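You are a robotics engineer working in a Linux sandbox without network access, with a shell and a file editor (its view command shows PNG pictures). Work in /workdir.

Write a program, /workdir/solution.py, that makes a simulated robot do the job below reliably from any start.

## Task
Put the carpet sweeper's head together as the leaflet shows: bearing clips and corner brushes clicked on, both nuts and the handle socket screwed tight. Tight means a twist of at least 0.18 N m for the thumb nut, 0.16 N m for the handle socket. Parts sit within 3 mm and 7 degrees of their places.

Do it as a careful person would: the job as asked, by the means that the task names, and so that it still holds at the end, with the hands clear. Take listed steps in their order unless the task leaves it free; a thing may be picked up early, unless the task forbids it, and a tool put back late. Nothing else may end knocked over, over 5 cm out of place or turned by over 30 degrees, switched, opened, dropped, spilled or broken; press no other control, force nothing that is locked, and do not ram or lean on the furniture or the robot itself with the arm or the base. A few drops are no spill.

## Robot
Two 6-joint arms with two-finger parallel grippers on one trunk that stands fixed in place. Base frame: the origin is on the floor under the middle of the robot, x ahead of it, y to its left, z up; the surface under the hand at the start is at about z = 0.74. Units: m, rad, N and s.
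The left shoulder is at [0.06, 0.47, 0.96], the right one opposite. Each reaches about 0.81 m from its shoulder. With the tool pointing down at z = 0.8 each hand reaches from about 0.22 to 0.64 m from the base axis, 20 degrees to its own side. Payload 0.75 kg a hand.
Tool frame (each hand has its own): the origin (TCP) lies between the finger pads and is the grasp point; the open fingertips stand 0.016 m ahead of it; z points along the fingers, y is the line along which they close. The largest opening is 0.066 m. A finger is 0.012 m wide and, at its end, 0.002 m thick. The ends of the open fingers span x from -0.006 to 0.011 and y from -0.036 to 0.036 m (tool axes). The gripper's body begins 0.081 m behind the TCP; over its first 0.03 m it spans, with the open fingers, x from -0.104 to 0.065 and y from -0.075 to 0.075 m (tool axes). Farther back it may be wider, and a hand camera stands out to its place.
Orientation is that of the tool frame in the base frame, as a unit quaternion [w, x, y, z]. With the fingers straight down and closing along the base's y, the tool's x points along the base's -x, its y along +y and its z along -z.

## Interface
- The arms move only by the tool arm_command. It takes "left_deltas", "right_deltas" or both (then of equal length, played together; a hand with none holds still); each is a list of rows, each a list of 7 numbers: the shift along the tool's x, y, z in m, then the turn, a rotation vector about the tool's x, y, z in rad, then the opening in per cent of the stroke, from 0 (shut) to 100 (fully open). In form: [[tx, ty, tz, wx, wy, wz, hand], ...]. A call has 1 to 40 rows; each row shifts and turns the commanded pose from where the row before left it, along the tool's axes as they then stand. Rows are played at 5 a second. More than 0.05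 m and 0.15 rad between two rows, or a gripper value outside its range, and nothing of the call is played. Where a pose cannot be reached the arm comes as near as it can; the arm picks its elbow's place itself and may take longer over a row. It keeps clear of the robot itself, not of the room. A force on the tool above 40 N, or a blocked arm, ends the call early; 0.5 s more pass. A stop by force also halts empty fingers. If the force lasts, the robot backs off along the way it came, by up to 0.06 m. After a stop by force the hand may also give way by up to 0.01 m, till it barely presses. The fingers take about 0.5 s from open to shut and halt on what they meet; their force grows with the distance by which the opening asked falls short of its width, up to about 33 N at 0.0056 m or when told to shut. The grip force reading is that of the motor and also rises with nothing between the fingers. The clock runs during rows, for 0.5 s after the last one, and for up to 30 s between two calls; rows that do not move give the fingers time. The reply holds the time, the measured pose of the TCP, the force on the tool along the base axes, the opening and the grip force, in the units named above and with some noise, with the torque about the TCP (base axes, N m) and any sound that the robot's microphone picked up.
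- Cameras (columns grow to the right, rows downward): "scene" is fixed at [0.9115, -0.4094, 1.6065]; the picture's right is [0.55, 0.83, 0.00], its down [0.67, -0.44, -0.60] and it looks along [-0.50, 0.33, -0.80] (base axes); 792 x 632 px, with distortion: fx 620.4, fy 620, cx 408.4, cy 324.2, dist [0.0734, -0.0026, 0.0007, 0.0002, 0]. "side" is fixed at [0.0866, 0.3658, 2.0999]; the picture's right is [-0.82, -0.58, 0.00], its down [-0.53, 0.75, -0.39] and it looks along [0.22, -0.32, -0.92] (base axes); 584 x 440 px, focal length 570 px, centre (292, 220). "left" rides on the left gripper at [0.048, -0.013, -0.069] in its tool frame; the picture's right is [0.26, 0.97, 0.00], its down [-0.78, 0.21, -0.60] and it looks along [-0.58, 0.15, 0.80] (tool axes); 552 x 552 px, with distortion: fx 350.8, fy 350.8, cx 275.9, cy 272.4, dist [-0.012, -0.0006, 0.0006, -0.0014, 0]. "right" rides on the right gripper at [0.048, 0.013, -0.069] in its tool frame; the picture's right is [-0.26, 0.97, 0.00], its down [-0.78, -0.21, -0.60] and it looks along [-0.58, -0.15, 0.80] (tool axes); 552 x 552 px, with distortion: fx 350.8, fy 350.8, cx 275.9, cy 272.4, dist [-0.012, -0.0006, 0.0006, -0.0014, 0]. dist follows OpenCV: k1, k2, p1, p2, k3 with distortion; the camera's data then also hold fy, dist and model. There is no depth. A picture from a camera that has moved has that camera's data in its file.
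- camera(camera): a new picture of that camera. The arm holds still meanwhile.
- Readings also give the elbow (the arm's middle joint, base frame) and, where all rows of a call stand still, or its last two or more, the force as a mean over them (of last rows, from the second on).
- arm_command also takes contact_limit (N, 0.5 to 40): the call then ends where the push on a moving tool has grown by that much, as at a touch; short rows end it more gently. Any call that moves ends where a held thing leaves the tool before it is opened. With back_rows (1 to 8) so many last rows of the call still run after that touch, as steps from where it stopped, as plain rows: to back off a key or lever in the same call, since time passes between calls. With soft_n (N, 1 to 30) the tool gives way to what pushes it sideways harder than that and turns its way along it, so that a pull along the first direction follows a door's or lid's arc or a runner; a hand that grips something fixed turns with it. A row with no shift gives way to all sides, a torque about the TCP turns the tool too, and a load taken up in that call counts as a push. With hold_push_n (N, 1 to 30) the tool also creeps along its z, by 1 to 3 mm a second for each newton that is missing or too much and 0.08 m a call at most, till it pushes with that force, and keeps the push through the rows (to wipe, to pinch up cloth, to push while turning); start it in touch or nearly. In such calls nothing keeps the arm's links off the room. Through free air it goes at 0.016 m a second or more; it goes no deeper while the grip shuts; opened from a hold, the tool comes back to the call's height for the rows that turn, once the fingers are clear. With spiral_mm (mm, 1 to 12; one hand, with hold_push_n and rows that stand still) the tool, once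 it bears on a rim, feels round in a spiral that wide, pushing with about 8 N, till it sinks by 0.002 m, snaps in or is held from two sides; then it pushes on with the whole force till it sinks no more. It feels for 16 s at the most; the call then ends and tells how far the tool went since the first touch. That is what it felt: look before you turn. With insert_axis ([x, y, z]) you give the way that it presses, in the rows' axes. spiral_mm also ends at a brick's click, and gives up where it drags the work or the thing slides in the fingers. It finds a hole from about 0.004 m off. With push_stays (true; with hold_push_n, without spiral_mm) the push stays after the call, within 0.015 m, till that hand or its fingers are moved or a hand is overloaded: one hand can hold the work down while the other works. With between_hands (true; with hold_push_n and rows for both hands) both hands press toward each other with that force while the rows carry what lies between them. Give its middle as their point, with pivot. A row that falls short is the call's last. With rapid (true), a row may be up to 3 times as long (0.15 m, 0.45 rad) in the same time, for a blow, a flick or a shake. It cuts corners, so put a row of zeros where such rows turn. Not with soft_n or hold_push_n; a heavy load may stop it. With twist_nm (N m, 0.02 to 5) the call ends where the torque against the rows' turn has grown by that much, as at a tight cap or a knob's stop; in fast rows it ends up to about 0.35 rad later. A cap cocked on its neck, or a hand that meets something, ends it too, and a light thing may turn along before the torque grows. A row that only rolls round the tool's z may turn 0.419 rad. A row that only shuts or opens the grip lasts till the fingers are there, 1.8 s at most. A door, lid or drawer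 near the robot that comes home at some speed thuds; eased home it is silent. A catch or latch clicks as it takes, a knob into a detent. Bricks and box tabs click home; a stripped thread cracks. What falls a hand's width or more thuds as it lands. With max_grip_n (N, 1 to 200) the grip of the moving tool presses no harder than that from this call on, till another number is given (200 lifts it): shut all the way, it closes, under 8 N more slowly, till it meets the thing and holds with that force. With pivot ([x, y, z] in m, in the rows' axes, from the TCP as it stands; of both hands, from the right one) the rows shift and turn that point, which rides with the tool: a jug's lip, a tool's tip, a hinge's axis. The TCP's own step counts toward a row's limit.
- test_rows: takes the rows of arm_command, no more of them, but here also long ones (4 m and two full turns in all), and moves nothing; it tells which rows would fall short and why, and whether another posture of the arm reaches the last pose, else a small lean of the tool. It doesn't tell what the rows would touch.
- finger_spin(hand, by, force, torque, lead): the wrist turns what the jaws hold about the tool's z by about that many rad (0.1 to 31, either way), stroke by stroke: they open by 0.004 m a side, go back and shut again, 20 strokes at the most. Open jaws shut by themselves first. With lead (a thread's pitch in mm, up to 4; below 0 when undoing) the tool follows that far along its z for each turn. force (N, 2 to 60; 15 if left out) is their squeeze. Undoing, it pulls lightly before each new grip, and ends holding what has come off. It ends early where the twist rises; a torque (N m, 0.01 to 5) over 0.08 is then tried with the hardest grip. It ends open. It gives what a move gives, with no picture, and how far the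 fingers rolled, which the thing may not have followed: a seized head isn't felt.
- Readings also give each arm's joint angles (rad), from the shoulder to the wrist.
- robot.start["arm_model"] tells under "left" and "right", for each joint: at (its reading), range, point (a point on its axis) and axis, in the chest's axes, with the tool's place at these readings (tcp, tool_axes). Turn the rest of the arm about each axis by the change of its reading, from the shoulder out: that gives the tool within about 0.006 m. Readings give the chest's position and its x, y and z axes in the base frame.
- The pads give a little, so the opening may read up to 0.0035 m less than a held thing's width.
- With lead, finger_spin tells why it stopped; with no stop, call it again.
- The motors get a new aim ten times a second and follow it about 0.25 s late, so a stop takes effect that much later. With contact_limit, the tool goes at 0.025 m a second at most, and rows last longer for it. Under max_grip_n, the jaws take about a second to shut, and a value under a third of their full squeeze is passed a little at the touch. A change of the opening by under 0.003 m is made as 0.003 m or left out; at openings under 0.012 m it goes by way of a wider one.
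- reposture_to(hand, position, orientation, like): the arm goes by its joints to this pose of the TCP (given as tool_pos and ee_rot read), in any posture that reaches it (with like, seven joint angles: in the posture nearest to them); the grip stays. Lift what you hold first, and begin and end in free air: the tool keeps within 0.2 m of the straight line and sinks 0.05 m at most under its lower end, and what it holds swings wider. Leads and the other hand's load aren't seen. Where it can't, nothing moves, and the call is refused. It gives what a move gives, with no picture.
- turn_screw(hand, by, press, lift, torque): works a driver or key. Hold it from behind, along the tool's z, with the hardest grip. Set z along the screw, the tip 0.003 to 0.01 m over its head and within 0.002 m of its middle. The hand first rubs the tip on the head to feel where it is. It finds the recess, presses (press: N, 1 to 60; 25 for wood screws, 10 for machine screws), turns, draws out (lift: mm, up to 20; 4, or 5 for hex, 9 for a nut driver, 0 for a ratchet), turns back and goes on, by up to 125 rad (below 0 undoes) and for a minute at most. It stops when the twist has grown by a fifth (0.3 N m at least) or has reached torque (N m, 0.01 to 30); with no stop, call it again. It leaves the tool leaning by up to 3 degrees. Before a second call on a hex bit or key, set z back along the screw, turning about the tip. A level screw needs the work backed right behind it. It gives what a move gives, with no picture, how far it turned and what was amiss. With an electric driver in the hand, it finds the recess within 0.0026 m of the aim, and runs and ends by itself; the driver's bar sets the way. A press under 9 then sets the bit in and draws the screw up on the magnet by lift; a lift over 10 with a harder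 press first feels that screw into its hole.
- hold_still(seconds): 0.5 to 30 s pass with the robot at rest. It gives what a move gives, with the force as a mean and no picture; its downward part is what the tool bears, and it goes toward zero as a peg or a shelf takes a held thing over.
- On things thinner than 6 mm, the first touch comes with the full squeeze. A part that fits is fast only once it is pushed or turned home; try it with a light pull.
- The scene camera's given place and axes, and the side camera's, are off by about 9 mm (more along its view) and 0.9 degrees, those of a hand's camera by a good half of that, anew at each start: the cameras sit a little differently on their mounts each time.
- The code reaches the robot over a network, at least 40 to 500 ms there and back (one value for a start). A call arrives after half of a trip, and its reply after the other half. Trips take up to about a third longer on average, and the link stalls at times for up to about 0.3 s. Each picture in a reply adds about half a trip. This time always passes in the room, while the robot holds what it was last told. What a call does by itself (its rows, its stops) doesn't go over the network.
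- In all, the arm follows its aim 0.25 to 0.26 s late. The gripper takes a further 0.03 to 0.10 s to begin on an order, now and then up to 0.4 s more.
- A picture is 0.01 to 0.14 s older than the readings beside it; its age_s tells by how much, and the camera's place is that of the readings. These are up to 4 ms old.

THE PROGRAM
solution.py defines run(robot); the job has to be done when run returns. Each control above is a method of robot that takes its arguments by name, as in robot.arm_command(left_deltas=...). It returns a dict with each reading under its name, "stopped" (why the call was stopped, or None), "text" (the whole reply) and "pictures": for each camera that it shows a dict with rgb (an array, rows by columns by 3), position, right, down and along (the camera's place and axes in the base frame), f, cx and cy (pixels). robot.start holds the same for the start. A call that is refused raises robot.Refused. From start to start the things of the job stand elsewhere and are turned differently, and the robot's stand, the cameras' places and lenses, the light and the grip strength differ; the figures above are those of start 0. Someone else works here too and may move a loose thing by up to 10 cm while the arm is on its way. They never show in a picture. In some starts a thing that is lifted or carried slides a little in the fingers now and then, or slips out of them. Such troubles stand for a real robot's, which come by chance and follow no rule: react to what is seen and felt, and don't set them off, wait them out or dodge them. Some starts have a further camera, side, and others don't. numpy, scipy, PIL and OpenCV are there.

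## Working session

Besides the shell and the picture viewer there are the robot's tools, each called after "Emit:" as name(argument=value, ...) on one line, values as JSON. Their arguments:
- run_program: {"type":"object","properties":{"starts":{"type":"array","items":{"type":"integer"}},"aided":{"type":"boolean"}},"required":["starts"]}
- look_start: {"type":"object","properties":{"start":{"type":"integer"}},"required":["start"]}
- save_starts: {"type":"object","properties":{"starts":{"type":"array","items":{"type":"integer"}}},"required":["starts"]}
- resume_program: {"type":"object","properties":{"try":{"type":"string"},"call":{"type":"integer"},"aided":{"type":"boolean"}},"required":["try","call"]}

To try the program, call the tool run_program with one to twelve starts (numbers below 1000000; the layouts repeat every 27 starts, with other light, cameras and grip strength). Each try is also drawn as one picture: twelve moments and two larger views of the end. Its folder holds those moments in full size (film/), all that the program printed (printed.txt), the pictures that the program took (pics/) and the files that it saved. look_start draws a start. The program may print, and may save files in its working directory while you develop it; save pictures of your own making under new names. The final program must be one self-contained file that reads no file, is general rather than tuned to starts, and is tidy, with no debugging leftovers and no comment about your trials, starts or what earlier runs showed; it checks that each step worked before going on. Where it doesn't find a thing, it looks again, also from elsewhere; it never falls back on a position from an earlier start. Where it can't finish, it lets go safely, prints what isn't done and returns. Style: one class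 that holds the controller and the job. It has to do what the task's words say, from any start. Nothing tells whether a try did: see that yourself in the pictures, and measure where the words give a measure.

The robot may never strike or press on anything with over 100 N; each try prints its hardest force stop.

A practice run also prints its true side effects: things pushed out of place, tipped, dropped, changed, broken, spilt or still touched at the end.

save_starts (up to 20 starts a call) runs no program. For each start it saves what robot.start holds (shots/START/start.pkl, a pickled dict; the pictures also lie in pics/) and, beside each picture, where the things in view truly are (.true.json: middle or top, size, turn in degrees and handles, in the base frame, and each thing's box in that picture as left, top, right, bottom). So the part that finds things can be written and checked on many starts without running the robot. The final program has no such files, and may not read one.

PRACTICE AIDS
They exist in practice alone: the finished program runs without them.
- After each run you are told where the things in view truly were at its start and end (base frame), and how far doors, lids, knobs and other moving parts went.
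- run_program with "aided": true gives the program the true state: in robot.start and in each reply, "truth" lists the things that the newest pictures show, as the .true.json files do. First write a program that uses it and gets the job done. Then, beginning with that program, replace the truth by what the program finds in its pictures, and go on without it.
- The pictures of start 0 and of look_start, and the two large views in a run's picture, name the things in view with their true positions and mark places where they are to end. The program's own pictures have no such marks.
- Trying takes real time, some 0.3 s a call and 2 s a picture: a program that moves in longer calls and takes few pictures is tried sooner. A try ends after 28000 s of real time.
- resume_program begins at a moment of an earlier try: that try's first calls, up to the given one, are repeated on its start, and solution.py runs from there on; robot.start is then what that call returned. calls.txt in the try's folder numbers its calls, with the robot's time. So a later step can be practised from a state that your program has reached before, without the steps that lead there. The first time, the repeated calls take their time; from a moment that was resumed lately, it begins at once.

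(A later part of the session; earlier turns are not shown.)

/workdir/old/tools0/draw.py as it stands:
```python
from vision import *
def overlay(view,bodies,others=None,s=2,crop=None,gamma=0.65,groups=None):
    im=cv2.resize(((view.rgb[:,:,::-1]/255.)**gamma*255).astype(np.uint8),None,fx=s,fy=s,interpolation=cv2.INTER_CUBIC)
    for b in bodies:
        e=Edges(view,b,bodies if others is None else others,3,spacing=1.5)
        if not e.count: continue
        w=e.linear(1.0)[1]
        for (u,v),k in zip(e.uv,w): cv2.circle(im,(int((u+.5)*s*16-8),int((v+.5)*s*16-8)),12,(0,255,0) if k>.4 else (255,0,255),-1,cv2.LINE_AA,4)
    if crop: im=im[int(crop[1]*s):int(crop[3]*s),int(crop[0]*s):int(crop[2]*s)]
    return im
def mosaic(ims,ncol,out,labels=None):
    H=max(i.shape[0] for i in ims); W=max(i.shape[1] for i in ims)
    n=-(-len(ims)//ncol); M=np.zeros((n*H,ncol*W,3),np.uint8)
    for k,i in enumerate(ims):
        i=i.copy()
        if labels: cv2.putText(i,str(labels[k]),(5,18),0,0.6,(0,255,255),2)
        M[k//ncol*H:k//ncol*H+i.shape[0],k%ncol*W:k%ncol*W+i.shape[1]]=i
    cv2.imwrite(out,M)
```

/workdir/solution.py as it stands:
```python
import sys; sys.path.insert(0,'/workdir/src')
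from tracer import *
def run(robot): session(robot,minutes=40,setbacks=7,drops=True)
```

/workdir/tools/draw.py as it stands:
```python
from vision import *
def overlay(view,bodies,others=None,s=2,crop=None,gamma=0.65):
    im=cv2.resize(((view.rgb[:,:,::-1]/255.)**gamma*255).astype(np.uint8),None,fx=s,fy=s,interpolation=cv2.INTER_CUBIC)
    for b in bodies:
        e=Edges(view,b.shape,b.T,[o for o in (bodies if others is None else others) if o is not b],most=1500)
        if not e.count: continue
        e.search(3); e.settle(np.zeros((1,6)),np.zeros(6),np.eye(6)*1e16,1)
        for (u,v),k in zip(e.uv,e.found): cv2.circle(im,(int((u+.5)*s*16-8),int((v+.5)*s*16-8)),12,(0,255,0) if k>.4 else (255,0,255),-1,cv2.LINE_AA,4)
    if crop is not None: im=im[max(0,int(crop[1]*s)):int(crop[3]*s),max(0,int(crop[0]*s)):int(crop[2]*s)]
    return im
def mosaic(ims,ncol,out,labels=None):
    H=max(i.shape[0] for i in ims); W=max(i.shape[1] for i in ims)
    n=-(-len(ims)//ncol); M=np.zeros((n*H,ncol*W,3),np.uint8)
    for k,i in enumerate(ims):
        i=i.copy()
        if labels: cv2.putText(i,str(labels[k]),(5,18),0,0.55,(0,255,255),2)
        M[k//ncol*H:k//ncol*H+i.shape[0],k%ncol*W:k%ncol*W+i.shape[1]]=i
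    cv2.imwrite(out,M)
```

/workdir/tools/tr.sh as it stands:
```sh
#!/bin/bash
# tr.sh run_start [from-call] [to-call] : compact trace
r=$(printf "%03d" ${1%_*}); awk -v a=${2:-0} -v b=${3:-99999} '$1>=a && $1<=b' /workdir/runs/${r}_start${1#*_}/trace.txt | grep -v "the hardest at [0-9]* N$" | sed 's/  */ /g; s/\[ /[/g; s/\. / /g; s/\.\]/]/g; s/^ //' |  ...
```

```bash
cd /workdir; W=150 tools/tr.sh 38_110 192 228; python tools/snap.py -n 3 -s 500 38_110:202,204,205,224 2>&1 | tail -1; ls runs/038_start110/snap | tr '\n' ' ' | cut -c1-900
```

```text
192 353 see r b0.74 f0.66 nut s0.78 [-26.3 -162.3 7.2] t0
192 353 == step 2 call 192
195 357 see r b0.70 f0.00 nut s0.00 [-26.2 -162.3 7.2] t0
196 359 shift r miss [-0 -0 0.4] F [3 1 4] w41.0 
197 359 see r b0.67 f0.00 nut s0.00 [-26.2 -162.3 7.2] t0
198 361 shift r miss [-1.2 -0.4 -2.3] F [-6 -2 2] w41.0 
199 361 see r b0.70 f0.00 nut s0.00 [-26.2 -162.3 7.2] t0
200 363 grip r 0.0 -> 30.7
203 367 see l b0.51 f0.00 nut s0.00 [-26.2 -162.3 7.2] t0 pan:0.12 comb:0.01 comb:0.30 hood:0.09
204 369 shift l miss [9.7 0.9 18.4] F [2 4 25] w33.4 
205 369 see l b0.31 f0.00 nut s0.00 [-26.2 -162.3 7.2] t0 pan:0.10 comb:0.01 comb:0.20 hood:0.15
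206 371 !! arm_command stopped in row 5 (left hand): the force on the tool passed its limit at 53 N (the readings are from after the stop)
207 372 TROUBLE stopped in row 5 (left hand): the force on the tool passed its limit at 53 N (the readings are from after the stop); the commanded pos
207 372 withdraw
209 374 grip r 38.7 -> 38.7
210 376 shift r miss [1.4 0.5 1.7] F [4 2 -5] w38.7 
212 380 shift l miss [0.2 -0.5 1.6] F [0 -1 -5] w33.9 
212 380 seek [-133 -579 4]
215 382 see r b0.70 f0.00 nut s0.00 [-26.2 -162.3 7.2] t0
216 384 shift r miss [-1 -0.6 -1.1] F [-1 0 3] w41.8 
217 384 see r b0.66 f0.00 nut s0.00 [-26.2 -162.3 7.2] t0
218 386 shift r miss [0.2 -0 -0.1] F [1 0 4] w41.8 
219 386 see r b0.68 f0.00 nut s0.00 [-26.2 -162.3 7.2] t0
220 387 grip r 0.0 -> 30.9
223 389 see l b0.37 f0.00 nut s0.00 [-26.2 -162.3 7.2] t0 pan:0.13 comb:0.03 comb:0.40 hood:0.07
224 391 shift l miss [-0.2 0.7 10.1] F [-5 4 22] w31.8 
225 391 see l b0.34 f0.00 nut s0.00 [-26.2 -162.3 7.2] t0 pan:0.16 comb:0.03 comb:0.25 hood:0.27
226 393 !! arm_command stopped in row 5 (left hand): the force on the tool passed its limit at 50 N (the readings are from after the stop)
227 395 TROUBLE stopped in row 5 (left hand): the force on the tool passed its limit at 50 N (the readings are from after the stop); the commanded pos
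227 395 withdraw
FileNotFoundError: [Errno 2] No such file or directory: '/workdir/runs/038_start110/snap/202.pkl'
103.pkl 106.pkl 11.pkl 112.pkl 115.pkl 118.pkl 120.pkl 122.pkl 124.pkl 130.pkl 132.pkl 136.pkl 139.pkl 14.pkl 141.pkl 143.pkl 145.pkl 150.pkl 152.pkl 156.pkl 159.pkl 161.pkl 163.pkl 168.pkl 17.pkl 170.pkl 174.pkl 177.pkl 179.pkl 181.pkl 186.pkl 188.pkl 192.pkl 195.pkl 197.pkl 199.pkl 20.pkl 203.pkl 205.pkl 215.pkl 217.pkl 219.pkl 223.pkl 225.pkl 23.pkl 235.pkl 237.pkl 239.pkl 243.pkl 245.pkl 255.pkl 257.pkl 259.pkl 26.pkl 263.pkl 265.pkl 275.pkl 277.pkl 279.pkl 283.pkl 285.pkl 29.pkl 295.pkl 297.pkl 299.pkl 3.pkl 303.pkl 305.pkl 315.pkl 317.pkl 319.pkl 32.pkl 323.pkl 325.pkl 335.pkl 337.pkl 339.pkl 343.pkl 345.pkl 35.pkl 39.pkl 4.pkl 43.pkl 46.pkl 49.pkl 52.pkl 56.pkl 59.pkl 63.pkl 67.pkl 70.pkl 73.pkl 76.pkl 79.pkl 8.pkl 82.pkl 85.pkl 88.pkl 90.pkl 92.pkl 97.pkl 99.pkl step1.pkl step2.pkl 
```

```bash
cd /workdir; ls; wc -l src/*.py; cat tools/go.sh; ls runs 2>/dev/null | tail -3
```

```text
old
pics
runs
shots
solution.py
src
start0
tools
v
    89 src/belief.py
   131 src/detect.py
    71 src/dev.py
     9 src/devlog.py
   136 src/kin.py
   162 src/models.py
   228 src/motion.py
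   142 src/plan.py
    74 src/seek.py
   133 src/shapes.py
   246 src/sight.py
   138 src/tracer.py
   178 src/vision.py
   513 src/work.py
  2250 total
#!/bin/bash
# go.sh "args to session"
cat > /workdir/solution.py <<F
import sys; sys.path.insert(0,'/workdir/src')
from tracer import *
def run(robot): session(robot,$1)
F
038_start111
038_start112
038_start113
```

```bash
cd /workdir; cat src/work.py
```

```text
from seek import *

PITCH = 0.001
TIGHT = 0.28  # N m as read: the twist that is asked, the friction of the wrist and a margin


class Job(Seek):
    def __init__(self, robot):
        super().__init__(robot)
        self.home = self.held = None

    def prepare(self):
        """Finds out how the cameras and the arms truly stand, where the board lies and where the parts are."""
        for hand in HANDS:
            self.anchor(hand)
        for hand in [hand for hand in HANDS if not self.orient(hand)]:
            side = SHOULDER[hand][1]
            self.travel(hand, self.viewpoint(hand, self.rng.normal(size=3) * [0.03, 0.03, 0], 0.3, unit([0.5, -side, -1]))[2])
            if not self.orient(hand):
                raise Trouble(f'the {hand} camera does not find the board')
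        self.seek()
        self.home = pose([0.002, 0, 0]) @ self.base.T

    def aim_at(self, hand, target, tolerance, tries=3):
        """Moves and looks till the tool stands at a target that is known the better, the more is seen."""
        for _ in range(tries):
            self.shift(hand, target(), 0.012)
            self.see(hand)
            if math.dist(self.arm[hand].T[:2, 3], target()[:2, 3]) < tolerance and abs((self.arm[hand].T - target())[2, 3]) < 0.001:
                break

    def lose(self, part, why):
        self.belief.attach(part, None)
        part.known, part.done, part.threaded, self.missed_at = False, False, None, part.T[:3, 3]
        raise Trouble(f'the {part.kind} {why}')

    def recognise(self, view, part):
        """Takes a part to lie in another pose nearby if the view speaks clearly for that. It is lost if nothing fits."""
        search = Search(view, [body for body in self.bodies() if body is not part], True)
        rivals = search.find(part.kind, lambda P: np.linalg.norm((P - part.T[:3, 3])[..., :2], axis=-1) < part.shape.radius + 0.025, 1, 3)
        if rivals and rivals[0][0] > max(search.grade(part.kind, part.T)[0] + 0.1, 1) and view.placed:
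            body = Body(part.kind, rivals[0][1], shape=part.shape)
            if not any(body.overlaps(other) for other in self.standing_parts() if other is not part):
                self.adopt(part, body.T, view)
                raise Trouble(f'the {part.kind} lies otherwise than it seemed')
        if (part.support or 1) < 0.48:
            self.lose(part, 'is not where it was')

    def pick(self, part, move):
        hand, planned, self.focus = move.hand, part.T, part
        obstacles = [body for body in self.fixed() if body is not part]
        self.opening[hand] = self.gape(hand, part.T @ move.grip, move.width, obstacles)
        self.travel(hand, self.angles(hand, self.above(hand, part.T @ move.grip, 0.035)))
        self.recognise(self.see(hand), part)
        if part.T[:3, 2] @ planned[:3, 2] < 0:
            raise Trouble(f'the {part.kind} lies the other way round')
        self.aim_at(hand, lambda: raised(part.T @ move.grip, 0.012), 0.002, 1)
        self.aim_at(hand, lambda: part.T @ move.grip, 0.001, 2)
        if not -0.005 < self.grip(hand, 0, max_grip_n=200) - move.width < 0.003:
            self.lose(part, 'was missed')
        self.held = move.width
        self.belief.attach(part, self.arm[hand])
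        self.centre(part, move.grip)
        self.rise(hand, 0.025, 0.008)
        part.clicks = 0

    def centre(self, part, grip):
        """The part lies squarely between the fingers, as in this grip, but may have slid along them."""
        held = part.local @ grip
        held = pose(held[:3, 3] * [1, 0, 1], rot(np.cross(held[:3, 1], [0, 1, 0])) @ held[:3, :3])
        part.local = held @ inv(grip)
        doubt = spread([0.0015, 0.0002, 0.0015], [0.008, 0.05, 0.012])
        self.belief.reset(part, carried(part.local) @ doubt @ carried(part.local).T)

    def release(self, part, move, parent=None):
        hand = move.hand
        obstacles = [body for body in self.fixed() if body is not part]
        self.belief.attach(part, parent)
        self.belief.loosen(part, spread([0.001, 0.001, 0.0005], 0.015, part.T))
        self.grip(hand, self.gape(hand, self.arm[hand].T, move.width, obstacles, 0.005) or move.width + 0.004)
        self.rise(hand, 0.03, 0.006)
        self.see(hand)

    def put(self, part, move):
        hand = move.hand

        def target(height):
            return raised(move.goal, height) @ inv(part.local)

        self.travel(hand, self.angles(hand, self.above(hand, target(0.025))))
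        self.see(hand)
        self.aim_at(hand, lambda: target(0.005), 0.003, 1)
        self.shift(hand, target(-0.0005), 0.003, learn=0)
        self.release(part, move)

    def over(self, part, seat, height):
        """The pose of the tool at which the part that it holds stands so high over a seat of the frame."""
        return raised(self.frame.T @ seat, height) @ inv(part.local)

    def offsets(self, part, seat):
        """How far each corner of a part stands from its place on a seat, along the frame's axes."""
        return apply(inv(self.frame.T) @ part.T - seat, part.shape.corners)

    def height(self, part, seat):
        return self.offsets(part, seat)[:, 2].max()

    def feel(self, hand, part, seat, start, radius):
        """Lets the part down a little from a height while it circles about its line, so that it finds its way in."""
        share = np.linspace(0, 1, 30)
        spiral = radius * np.minimum(share / 0.4, (1 - share) / 0.1).clip(0, 1) * np.exp(8j * np.pi * share)
        path = [pose([p.real, p.imag, 0]) @ self.over(part, seat, start - 0.0025 * s) for p, s in zip(spiral, share)]
        self.go({hand: [self.angles(hand, T) for T in path]}, learn=0, push=5 * share)

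    def lower(self, hand, part, seat, end):
        """Lets the part down to a height over its seat, bit by bit; False if it stays caught on the way."""
        radii = [0.003, 0.002]
        while (height := self.offsets(part, seat)[:, 2].mean()) > end + 0.001:
            goal = max(height - 0.006, end - 0.001)
            self.shift(hand, self.over(part, seat, goal), 0.004, learn=0, push=2)
            if self.offsets(part, seat)[:, 2].mean() > (height + goal) / 2:
                self.see(hand)
                if self.height(part, seat) < max(end + 0.002, 0.0035):
                    break
                if not radii:
                    return False
                self.feel(hand, part, seat, self.height(part, seat), radii.pop())
        return True

    def press(self, hand, T, force):
        """Pushes straight down at T with a force that grows and fades again; gives the force that was felt."""
        q = self.angles(hand, T)
        free = self.drive({hand: [q] * 7}, learn=0, push=force * np.minimum(np.arange(1, 8) / 5, 1))
        felt = self.reply[hand + '_force'][2] if free else np.inf
        self.drive({hand: [q] * 3}, learn=0, push=[0.6 * force * free, 0.3 * force * free, 2])
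        return felt

    def click(self, poses, parts):
        """Presses harder and harder with each hand in turn, till each of the parts has clicked."""
        felt = dict.fromkeys(poses, 0)
        for force, hand in itertools.product((16, 24, 31, 37, 43, 49), poses):
            if sum(part.clicks for part in parts) < len(parts) and felt[hand] < 34:
                felt[hand] = self.press(hand, poses[hand], force)
        return sum(part.clicks for part in parts) >= len(parts)

    def approach(self, part, move):
        """Carries the part to just over its seat."""
        self.travel(move.hand, self.angles(move.hand, self.above(move.hand, self.over(part, move.seat, KINDS[part.kind].entry + 0.012))))
        self.see(move.hand)

    def hover(self, part, move):
        """Holds the part right over where it first meets its seat."""
        if part.local[2, :3] @ move.grip[:3, 2] < 0.96:
            raise Trouble(f'the {part.kind} has turned in the fingers')
        self.aim_at(move.hand, lambda: self.over(part, move.seat, KINDS[part.kind].entry + 0.003), 0.0008, 2)

    def sits(self, part, seat, high=0.0025):
        """Whether a part stands in line with a seat, and no higher over it than this. Only the roller has much play there."""
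        offsets = min((self.offsets(part, seat @ turn) for turn in KINDS[part.kind].turns), key=np.linalg.norm)
        aside, (low, top) = np.abs(offsets.mean(0)[:2]).max(), np.percentile(offsets[:, 2], [0, 100])
        return aside < (0.002 if part.kind == 'roller' else 0.004) and low > -0.005 and top < high + min((top - low) / 2, 0.0015)

    def confirm(self, part, seat, high=0.0025):
        """Counts a part as done if it has clicked, or if the last picture shows it on its seat."""
        if not part.clicks:
            if (part.support or 1) < 0.42:
                self.lose(part, 'is not seen on its seat')
            if not self.sits(part, seat, high):
                raise Trouble(f'the {part.kind} does not sit right')
        part.done = True

    def insert(self, part, move):
        hand, kind, seat = move.hand, KINDS[part.kind], move.seat
        self.pick(part, move)
        self.approach(part, move)
        for attempt in range(4):
            self.hover(part, move)
            self.belief.loosen(self.frame, spread([3e-4, 3e-4, 5e-5], [3e-4, 3e-4, 0.002]))
            if part.kind in ('comb', 'yoke'):
                self.feel(hand, part, seat, kind.entry + 0.0005, 0.0014 + 0.0005 * attempt)
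                self.see(hand)
                if self.height(part, seat) > kind.entry - 0.0012:
                    continue
            if self.lower(hand, part, seat, 0.002 if part.kind in ('clip', 'brush') else 0):
                break
        else:
            raise Trouble(f'the {part.kind} does not go in')
        if part.kind == 'clip' and not self.click({hand: self.over(part, seat, 0)}, [part]):
            raise Trouble('the clip does not click')
        self.see(hand)
        self.release(part, move, self.frame)
        if part.kind == 'roller':
            self.belief.loosen(part, spread([0, 0.002, 0], 0))
            self.look_at(part.T[:3, 3], 0.2)
        self.confirm(part, seat, 0.004 if part.kind == 'brush' else 0.0025)

    def poke(self, hand, part):
        """The best pose of the tool, from the part's middle, in which the shut fingers stand on its top; None if there is none."""
        turns = [(rz(yaw) @ ry(np.pi + lean), [0.0086, 0, 0.016] if lean < 0.1 else [-0.0014, 0, 0.015])
                 for yaw in np.radians(range(0, 360, 15)) for lean in np.radians(range(-45, 46, 15))]
        poses = np.array([pose(part.shape.high * UP, R) @ pose(np.negative(tip)) for R, tip in turns])
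        costs = self.strain(hand, pose(part.T[:3, 3]) @ poses, self.base.T)
        obstacles = [body for body in self.around(hand) if body is not part]
        for i in np.argsort(costs):
            if costs[i] < np.inf and self.clearance(hand, pose(part.T[:3, 3]) @ poses[i], 0, obstacles, 0.008) >= 0.008:
                return poses[i]

    def touch(self, hand, part):
        """Sets the shut fingers down on top of a part, and gives the tool's pose there."""
        poke = self.poke(hand, part)
        if poke is None:
            raise Trouble(f'the {hand} hand does not get at the {part.kind}')
        self.focus, self.opening[hand] = part, 0
        self.travel(hand, self.angles(hand, self.above(hand, pose(part.T[:3, 3]) @ poke, 0.03)))
        self.see(hand)
        if (part.support or 1) < 0.3:
            self.lose(part, 'is off its seat')
        self.aim_at(hand, lambda: pose(part.T[:3, 3] + 0.005 * UP) @ poke, 0.0012, 2)
        self.shift(hand, pose(part.T[:3, 3]) @ poke, 0.003, learn=0, push=3)
        return pose(part.T[:3, 3]) @ poke

    def fasten(self):
        """Clicks the corner brushes on. While one hand presses, the other keeps the frame from tipping."""
        for seat in KINDS['brush'].seats:
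            self.install('brush', seat)
        brushes, tops = sorted((part for part in self.parts if part.kind == 'brush'), key=lambda part: part.T[1, 3]), {}
        for hand, part in zip(HANDS, brushes):
            for other in sorted(self.loose(), key=lambda other: part.apart(other, 0.2))[:2]:
                if self.poke(hand, part) is None:
                    self.relay(other, self.base.T, [part.T])
        for hand, part in zip(HANDS, brushes):
            tops[hand] = self.touch(hand, part)
            self.tied = True
        fast = self.click(tops, brushes)
        for hand in HANDS:
            self.rise(hand, 0.03, 0.008)
            self.see(hand)
        self.tied = False
        if not fast:
            raise Trouble('the brushes do not click')

    def thread(self, part, move):
        """Sets a nut or the socket on its stud, with the wrist wound back, and gives it a first turn, unless it is there already."""
        hand, kind = move.hand, KINDS[part.kind]
        seat = move.seat @ pose(R=rz(self.angles(hand, self.frame.T @ move.seat @ move.grip)[5] - WOUND))
        move = move._replace(seat=seat)
        if self.sits(part, seat, kind.entry - 0.003):
            return self.engage(part, move)
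        self.pick(part, move)
        self.approach(part, move)
        for attempt in range(4):
            self.hover(part, move)
            self.feel(hand, part, seat, kind.entry + 0.0005, 0.001 + 0.0006 * attempt)
            self.see(hand)
            if self.height(part, seat) < kind.entry - 0.0015:
                self.engage(part, move)
                return self.stroke(part, False)
        raise Trouble(f'the {part.kind} does not find its stud')

    def engage(self, part, move):
        """From now on the part stands on its stud, and is only turned, with the grip of this move."""
        self.belief.attach(part, self.frame)
        part.local, part.threaded, self.focus = pose(part.local[:3, 3], move.seat[:3, :3]), move, None
        self.belief.reset(part, spread(3e-4, 0.002))

    def wrench(self, hand, part):
        """Turns what the fingers hold on by small steps, and gives the highest twist that it has borne."""
        axis, twist = pose(part.T[:3, 3]), 0
        for T in [axis @ pose(R=rz(-turn)) @ inv(axis) @ self.arm[hand].T for turn in np.arange(0.06, 0.8, 0.06)]:
            self.goal[hand] = self.angles(hand, T)
            if not self.send({hand: [self.goal[hand] + lag(hand, self.goal[hand], 0)]}):
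                break
            twist = max(twist, -self.measured(hand)[:3, 2] @ self.reply[hand + '_moment'])
            if twist > 1.25 * TIGHT:
                break
        return twist

    def stroke(self, part, firm):
        """Turns a part down its thread and winds the wrist back; False if it resisted.

        A light stroke is long and quick. A firm one takes the part in the middle of the pads and ends when it is tight.
        """
        hand, grip, width = part.threaded[:3]
        if self.opening[hand]:
            if (part.support or 1) < 0.3:
                raise Trouble(f'the {part.kind} is not seen on its stud')
            self.aim_at(hand, lambda: part.T @ grip @ pose(firm * np.array([-0.0025, 0, 0.001])), 0.0012, 2)
        self.grip(hand, 0, max_grip_n=200 if firm else 15)
        self.anchor(hand)
        if self.reply[hand + '_width'] < width - 0.004:
            raise Trouble(f'the {part.kind} was missed')
        if firm:
            free = self.wrench(hand, part) < TIGHT
        else:
            self.drive({hand: [self.goal[hand]]}, learn=0, push=3)
            free = self.roll(hand, -WOUND, twist_nm=0.12)
        part.local = raised(part.local, -PITCH * (self.arm[hand].q[5] - WOUND) / (2 * np.pi))
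        self.belief.loosen(part, spread([0, 0, 3e-4], 0))
        self.grip(hand, width + 0.014)
        self.shift(hand, pose((part.T @ grip)[:3, 3] + 0.012 * UP, self.arm[hand].T[:3, :3]), learn=0)
        self.roll(hand, WOUND)
        self.see(hand)
        return free

    def screw(self, part):
        """Screws a part that is on its thread down and tight."""
        hand, grip, width, _, seat = part.threaded
        if math.dist(self.arm[hand].T[:3, 3], (part.T @ grip)[:3, 3]) > 0.02 or self.opening[hand] < width:
            self.opening[hand] = width + 0.014
            self.travel(hand, self.angles(hand, self.above(hand, part.T @ grip, 0.03)))
            self.see(hand)
            if (part.support or 1) < 0.3:
                self.lose(part, 'is off its stud')
        free = True
        for _ in range(26):
            firm, free = not free, self.stroke(part, not free)
            if firm and not free:
                self.rise(hand, 0.03, 0.006)
                return self.confirm(part, seat, 0.0045)
        raise Trouble(f'the {part.kind} does not get tight')

    def handles(self, hand, goal):
        """The best pose and opening in which the hand can hold a cradle, both now and with the base at goal."""
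        if hand == 'right':
            holds = [(T[:3, 3] * [1, 1, 0] + [0, 0, 0.012], 0, 0.031) for T in KINDS['wheel'].cradles]
        else:
            holds = [(T[:3, 3] * [1, 1, 0] + [0, side * 0.063, 0.004], np.pi / 2, 0.024) for T in KINDS['comb'].cradles for side in BOTH]
        options = [(pose(point, rz(yaw + flip) @ ry(np.pi)) @ pose([-0.0036, 0, -0.016]), width) for point, yaw, width in holds for flip in (0, np.pi)]
        poses = np.array([T for T, _ in options])
        costs = self.strain(hand, poses, self.base.T) + self.strain(hand, poses, goal) + np.abs(np.abs(poses[:, 1, 3]) - 0.26)
        for i in np.argsort(costs):
            opening = costs[i] < np.inf and self.gape(hand, *options[i], self.fixed(), 0.005)
            if opening:
                return options[i][0], opening
        raise Trouble(f'the {hand} hand finds no hold on the board')

    def drag(self, goal):
        """Slides the board with both hands, till the base stands at goal as seen from it."""
        if math.dist(inv(self.base.T)[:2, 3], inv(goal)[:2, 3]) < 0.02:
            return
        holds = {hand: self.handles(hand, goal) for hand in HANDS}
        for hand, (T, opening) in holds.items():
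            self.opening[hand] = opening
            self.travel(hand, self.angles(hand, self.above(hand, T, 0.04)))
            self.see(hand)
            self.aim_at(hand, lambda: raised(T, 0.02), 0.002, 1)
            self.aim_at(hand, lambda: T, 0.0015, 1)
            self.grip(hand, 0, max_grip_n=200)
            self.tied = True
        first, table = {hand: self.measured(hand) for hand in HANDS}, inv(self.base.T) @ self.room.T
        start, end = inv(self.base.T), inv(goal)
        done = np.eye(4)
        for _ in range(3):
            rest = end @ inv(done @ start)
            far = math.dist((done @ start)[:3, 3], end[:3, 3])
            if far < 0.003:
                break
            ends = {hand: rest @ fk(hand, self.goal[hand]) for hand in HANDS}
            paths = {hand: [ik(hand, between(fk(hand, self.goal[hand]), ends[hand], share)) for share in eased(int(far / 0.008) + 4)] for hand in HANDS}
            if not self.drive(paths, learn=0):
                break
            done = planar([first[hand][:3, 3] for hand in HANDS], [self.measured(hand)[:3, 3] for hand in HANDS])
        done = planar([first[hand][:3, 3] for hand in HANDS], [self.measured(hand)[:3, 3] for hand in HANDS])
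        self.base.local = inv(done @ start)
        self.belief.loosen(self.base, 2 * self.shove())
        for hand in HANDS:
            self.anchor(hand)
        for part in self.loose():
            if on_mat(part.T[:3, 3]) < 0:
                part.local = level(self.base.T @ table) @ inv(self.room.T) @ part.T
        self.room.local = level(self.base.T @ table)
        for hand, (T, opening) in holds.items():
            self.grip(hand, opening)
        for hand in HANDS:
            self.rise(hand, 0.05, 0.008)
            self.see(hand)
        self.room.local, self.tied = level(self.base.T @ table), False
        if math.dist(inv(self.base.T)[:2, 3], end[:2, 3]) > 0.015:
            raise Trouble('the board does not get there')

    def workplace(self):
        """The pose of the base, as seen from the board, at which the right arm reaches all seats from above."""
        board = inv(self.home)
        y = max(board[1, 3] - 0.175, -0.2)
        x = SHOULDER['right'][0] - 0.08 + math.sqrt(0.565 ** 2 - (y - SHOULDER['right'][1]) ** 2)
        return inv(pose([x, y, 0], rz(min(0, 4 * (x - 0.472)))) @ inv(level(board)) @ board)

    def tidy(self):
        """Moves the parts onto the mat that the board would shove, leave behind or carry out of reach."""
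        later = self.workplace()
        for part in sorted(self.loose(), key=lambda part: -part.shape.radius):
            corners = apply(part.T, part.shape.corners)
            off = on_mat(corners).min() < -min(0.3 * part.shape.radius, 0.02) or corners[:, 2].min() < -0.002
            if KINDS[part.kind].stands and (off or self.cramped(part.T[:3, 3], later)):
                self.relay(part, later)

    def relay(self, part, later, shunned=()):
        """Puts a part down at a better place on the mat; False if there is no way."""
        move = self.plan(part, KINDS[part.kind].seats[0], later, shunned)
        return bool(move) and self.carry(part, move)

    def carry(self, part, move):
        self.pick(part, move)
        self.put(part, move)
        return True

    def suppose(self, other, T, part, seat):
        """The plan for a part if another one lay at T."""
        lies, other.local = other.local, T
        move, other.local = self.plan(part, seat), lies
        return move

    def clear_way(self, part, seat):
        """Moves aside what keeps a part from its seat; or else slides the board back and moves the part from there."""
        for other in sorted((other for other in self.loose() if other is not part), key=lambda other: part.apart(other, 0.1)):
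            move = self.suppose(other, pose([2, 0, 0]), part, seat)
            aside = move and self.plan(other, KINDS[other.kind].seats[0], self.base.T, (part.T, move.goal))
            if aside and self.suppose(other, aside.goal, part, seat):
                return self.carry(other, aside)
        self.drag(self.home)
        if not self.relay(part, self.workplace()):
            raise Trouble(f'no way to bring the {part.kind} to its seat')

    def install(self, name, seat):
        """Brings a part of this name to a seat, by way of the mat if it has to be taken anew, and fits it."""
        for _ in range(10):
            self.drag(self.workplace())
            parts = sorted((part for part in self.parts if part.kind == name), key=lambda part: math.dist(part.T[:3, 3], seat[:3, 3]))
            if parts[0].done and math.dist(parts[0].T[:3, 3], seat[:3, 3]) < 0.01:
                return
            part = next(part for part in parts if not part.done)
            if part.threaded:
                return self.screw(part)
            if name not in ('clip', 'nut', 'socket') and self.sits(part, seat):
                self.belief.attach(part, self.frame)
                return self.confirm(part, seat)
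            move = self.plan(part, seat)
            if not move:
                self.clear_way(part, seat)
            elif move.seat is None:
                self.carry(part, move)
            elif name in ('nut', 'socket'):
                self.thread(part, move)
            else:
                return self.insert(part, move)
        raise Trouble(f'the {name} does not get to its seat')

    def put_away(self, hand, part):
        """Sets down what the hand holds, wherever there is room."""
        places, fees = self.free_places(part)
        places = (places[:, None] @ KINDS[part.kind].turns).reshape(-1, 4, 4)
        tools = places @ inv(part.local)
        costs = self.strain(hand, tools, self.base.T) + np.repeat(fees, len(KINDS[part.kind].turns)) - places[:, 2, 2] / 2
        for i in np.argsort(costs)[:200]:
            if costs[i] < np.inf and self.gape(hand, tools[i], self.held, self.fixed()):
                return self.put(part, Move(hand, inv(part.local), self.held, places[i], None))
        raise Trouble(f'no place to put the {part.kind} down')

    def withdraw(self):
        """Takes the hands clear of the work, and empties them."""
        self.tied = False
        for hand in HANDS:
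            self.anchor(hand)
            part, width = self.load(hand), self.reply[hand + '_width']
            if part and width < self.held - 0.005:
                with contextlib.suppress(Trouble):
                    self.lose(part, 'has slipped out')
            if not self.load(hand) and self.opening[hand] == 0:
                self.grip(hand, min(OPEN, width + 0.008))
            if self.clearance(hand, self.arm[hand].T, self.width(hand), self.fixed(), 0.015, self.load(hand)) < 0.015:
                self.rise(hand, 0.03, 0.006)
        for hand in HANDS:
            if self.load(hand):
                self.see(hand)
                self.put_away(hand, self.load(hand))

    def persist(self, action, *details):
        """Does a step. After a setback it takes the hands clear, finds what has gone astray and tries anew."""
        for attempt in range(8):
            try:
                if attempt:
                    self.withdraw()
                    if self.home is not None:
                        self.seek(self.missed_at)
                action(*details)
                return True
            except (Trouble, ValueError, self.robot.Refused) as trouble:
                print(f'Setback: {trouble}.')
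        return False

    def steps(self):
        yield self.prepare,
        yield self.tidy,
        yield lambda: self.drag(self.workplace()),
        for name, kind in KINDS.items():
            for seat in kind.seats:
                yield self.install, name, seat
            if name == 'brush':
                yield self.fasten,

    def finish(self):
        """Empties the hands, slides the board back to where it lay and takes the hands clear."""
        self.parts = [part for part in self.parts if part.known]
        self.persist(self.withdraw)
        if self.home is not None and not self.persist(self.drag, self.home):
            print('Not done: the board is not back in its place.')
        for hand in HANDS:
            self.persist(self.park, hand)

    def run(self):
        whole = all(self.persist(*step) for step in self.steps())
        left = [part.kind for part in self.parts if not part.done or part.kind in ('clip', 'brush') and not part.clicks]
        print('The sweeper is put together.' if whole else f'Not done: {", ".join(left)}.')
        self.finish()
```

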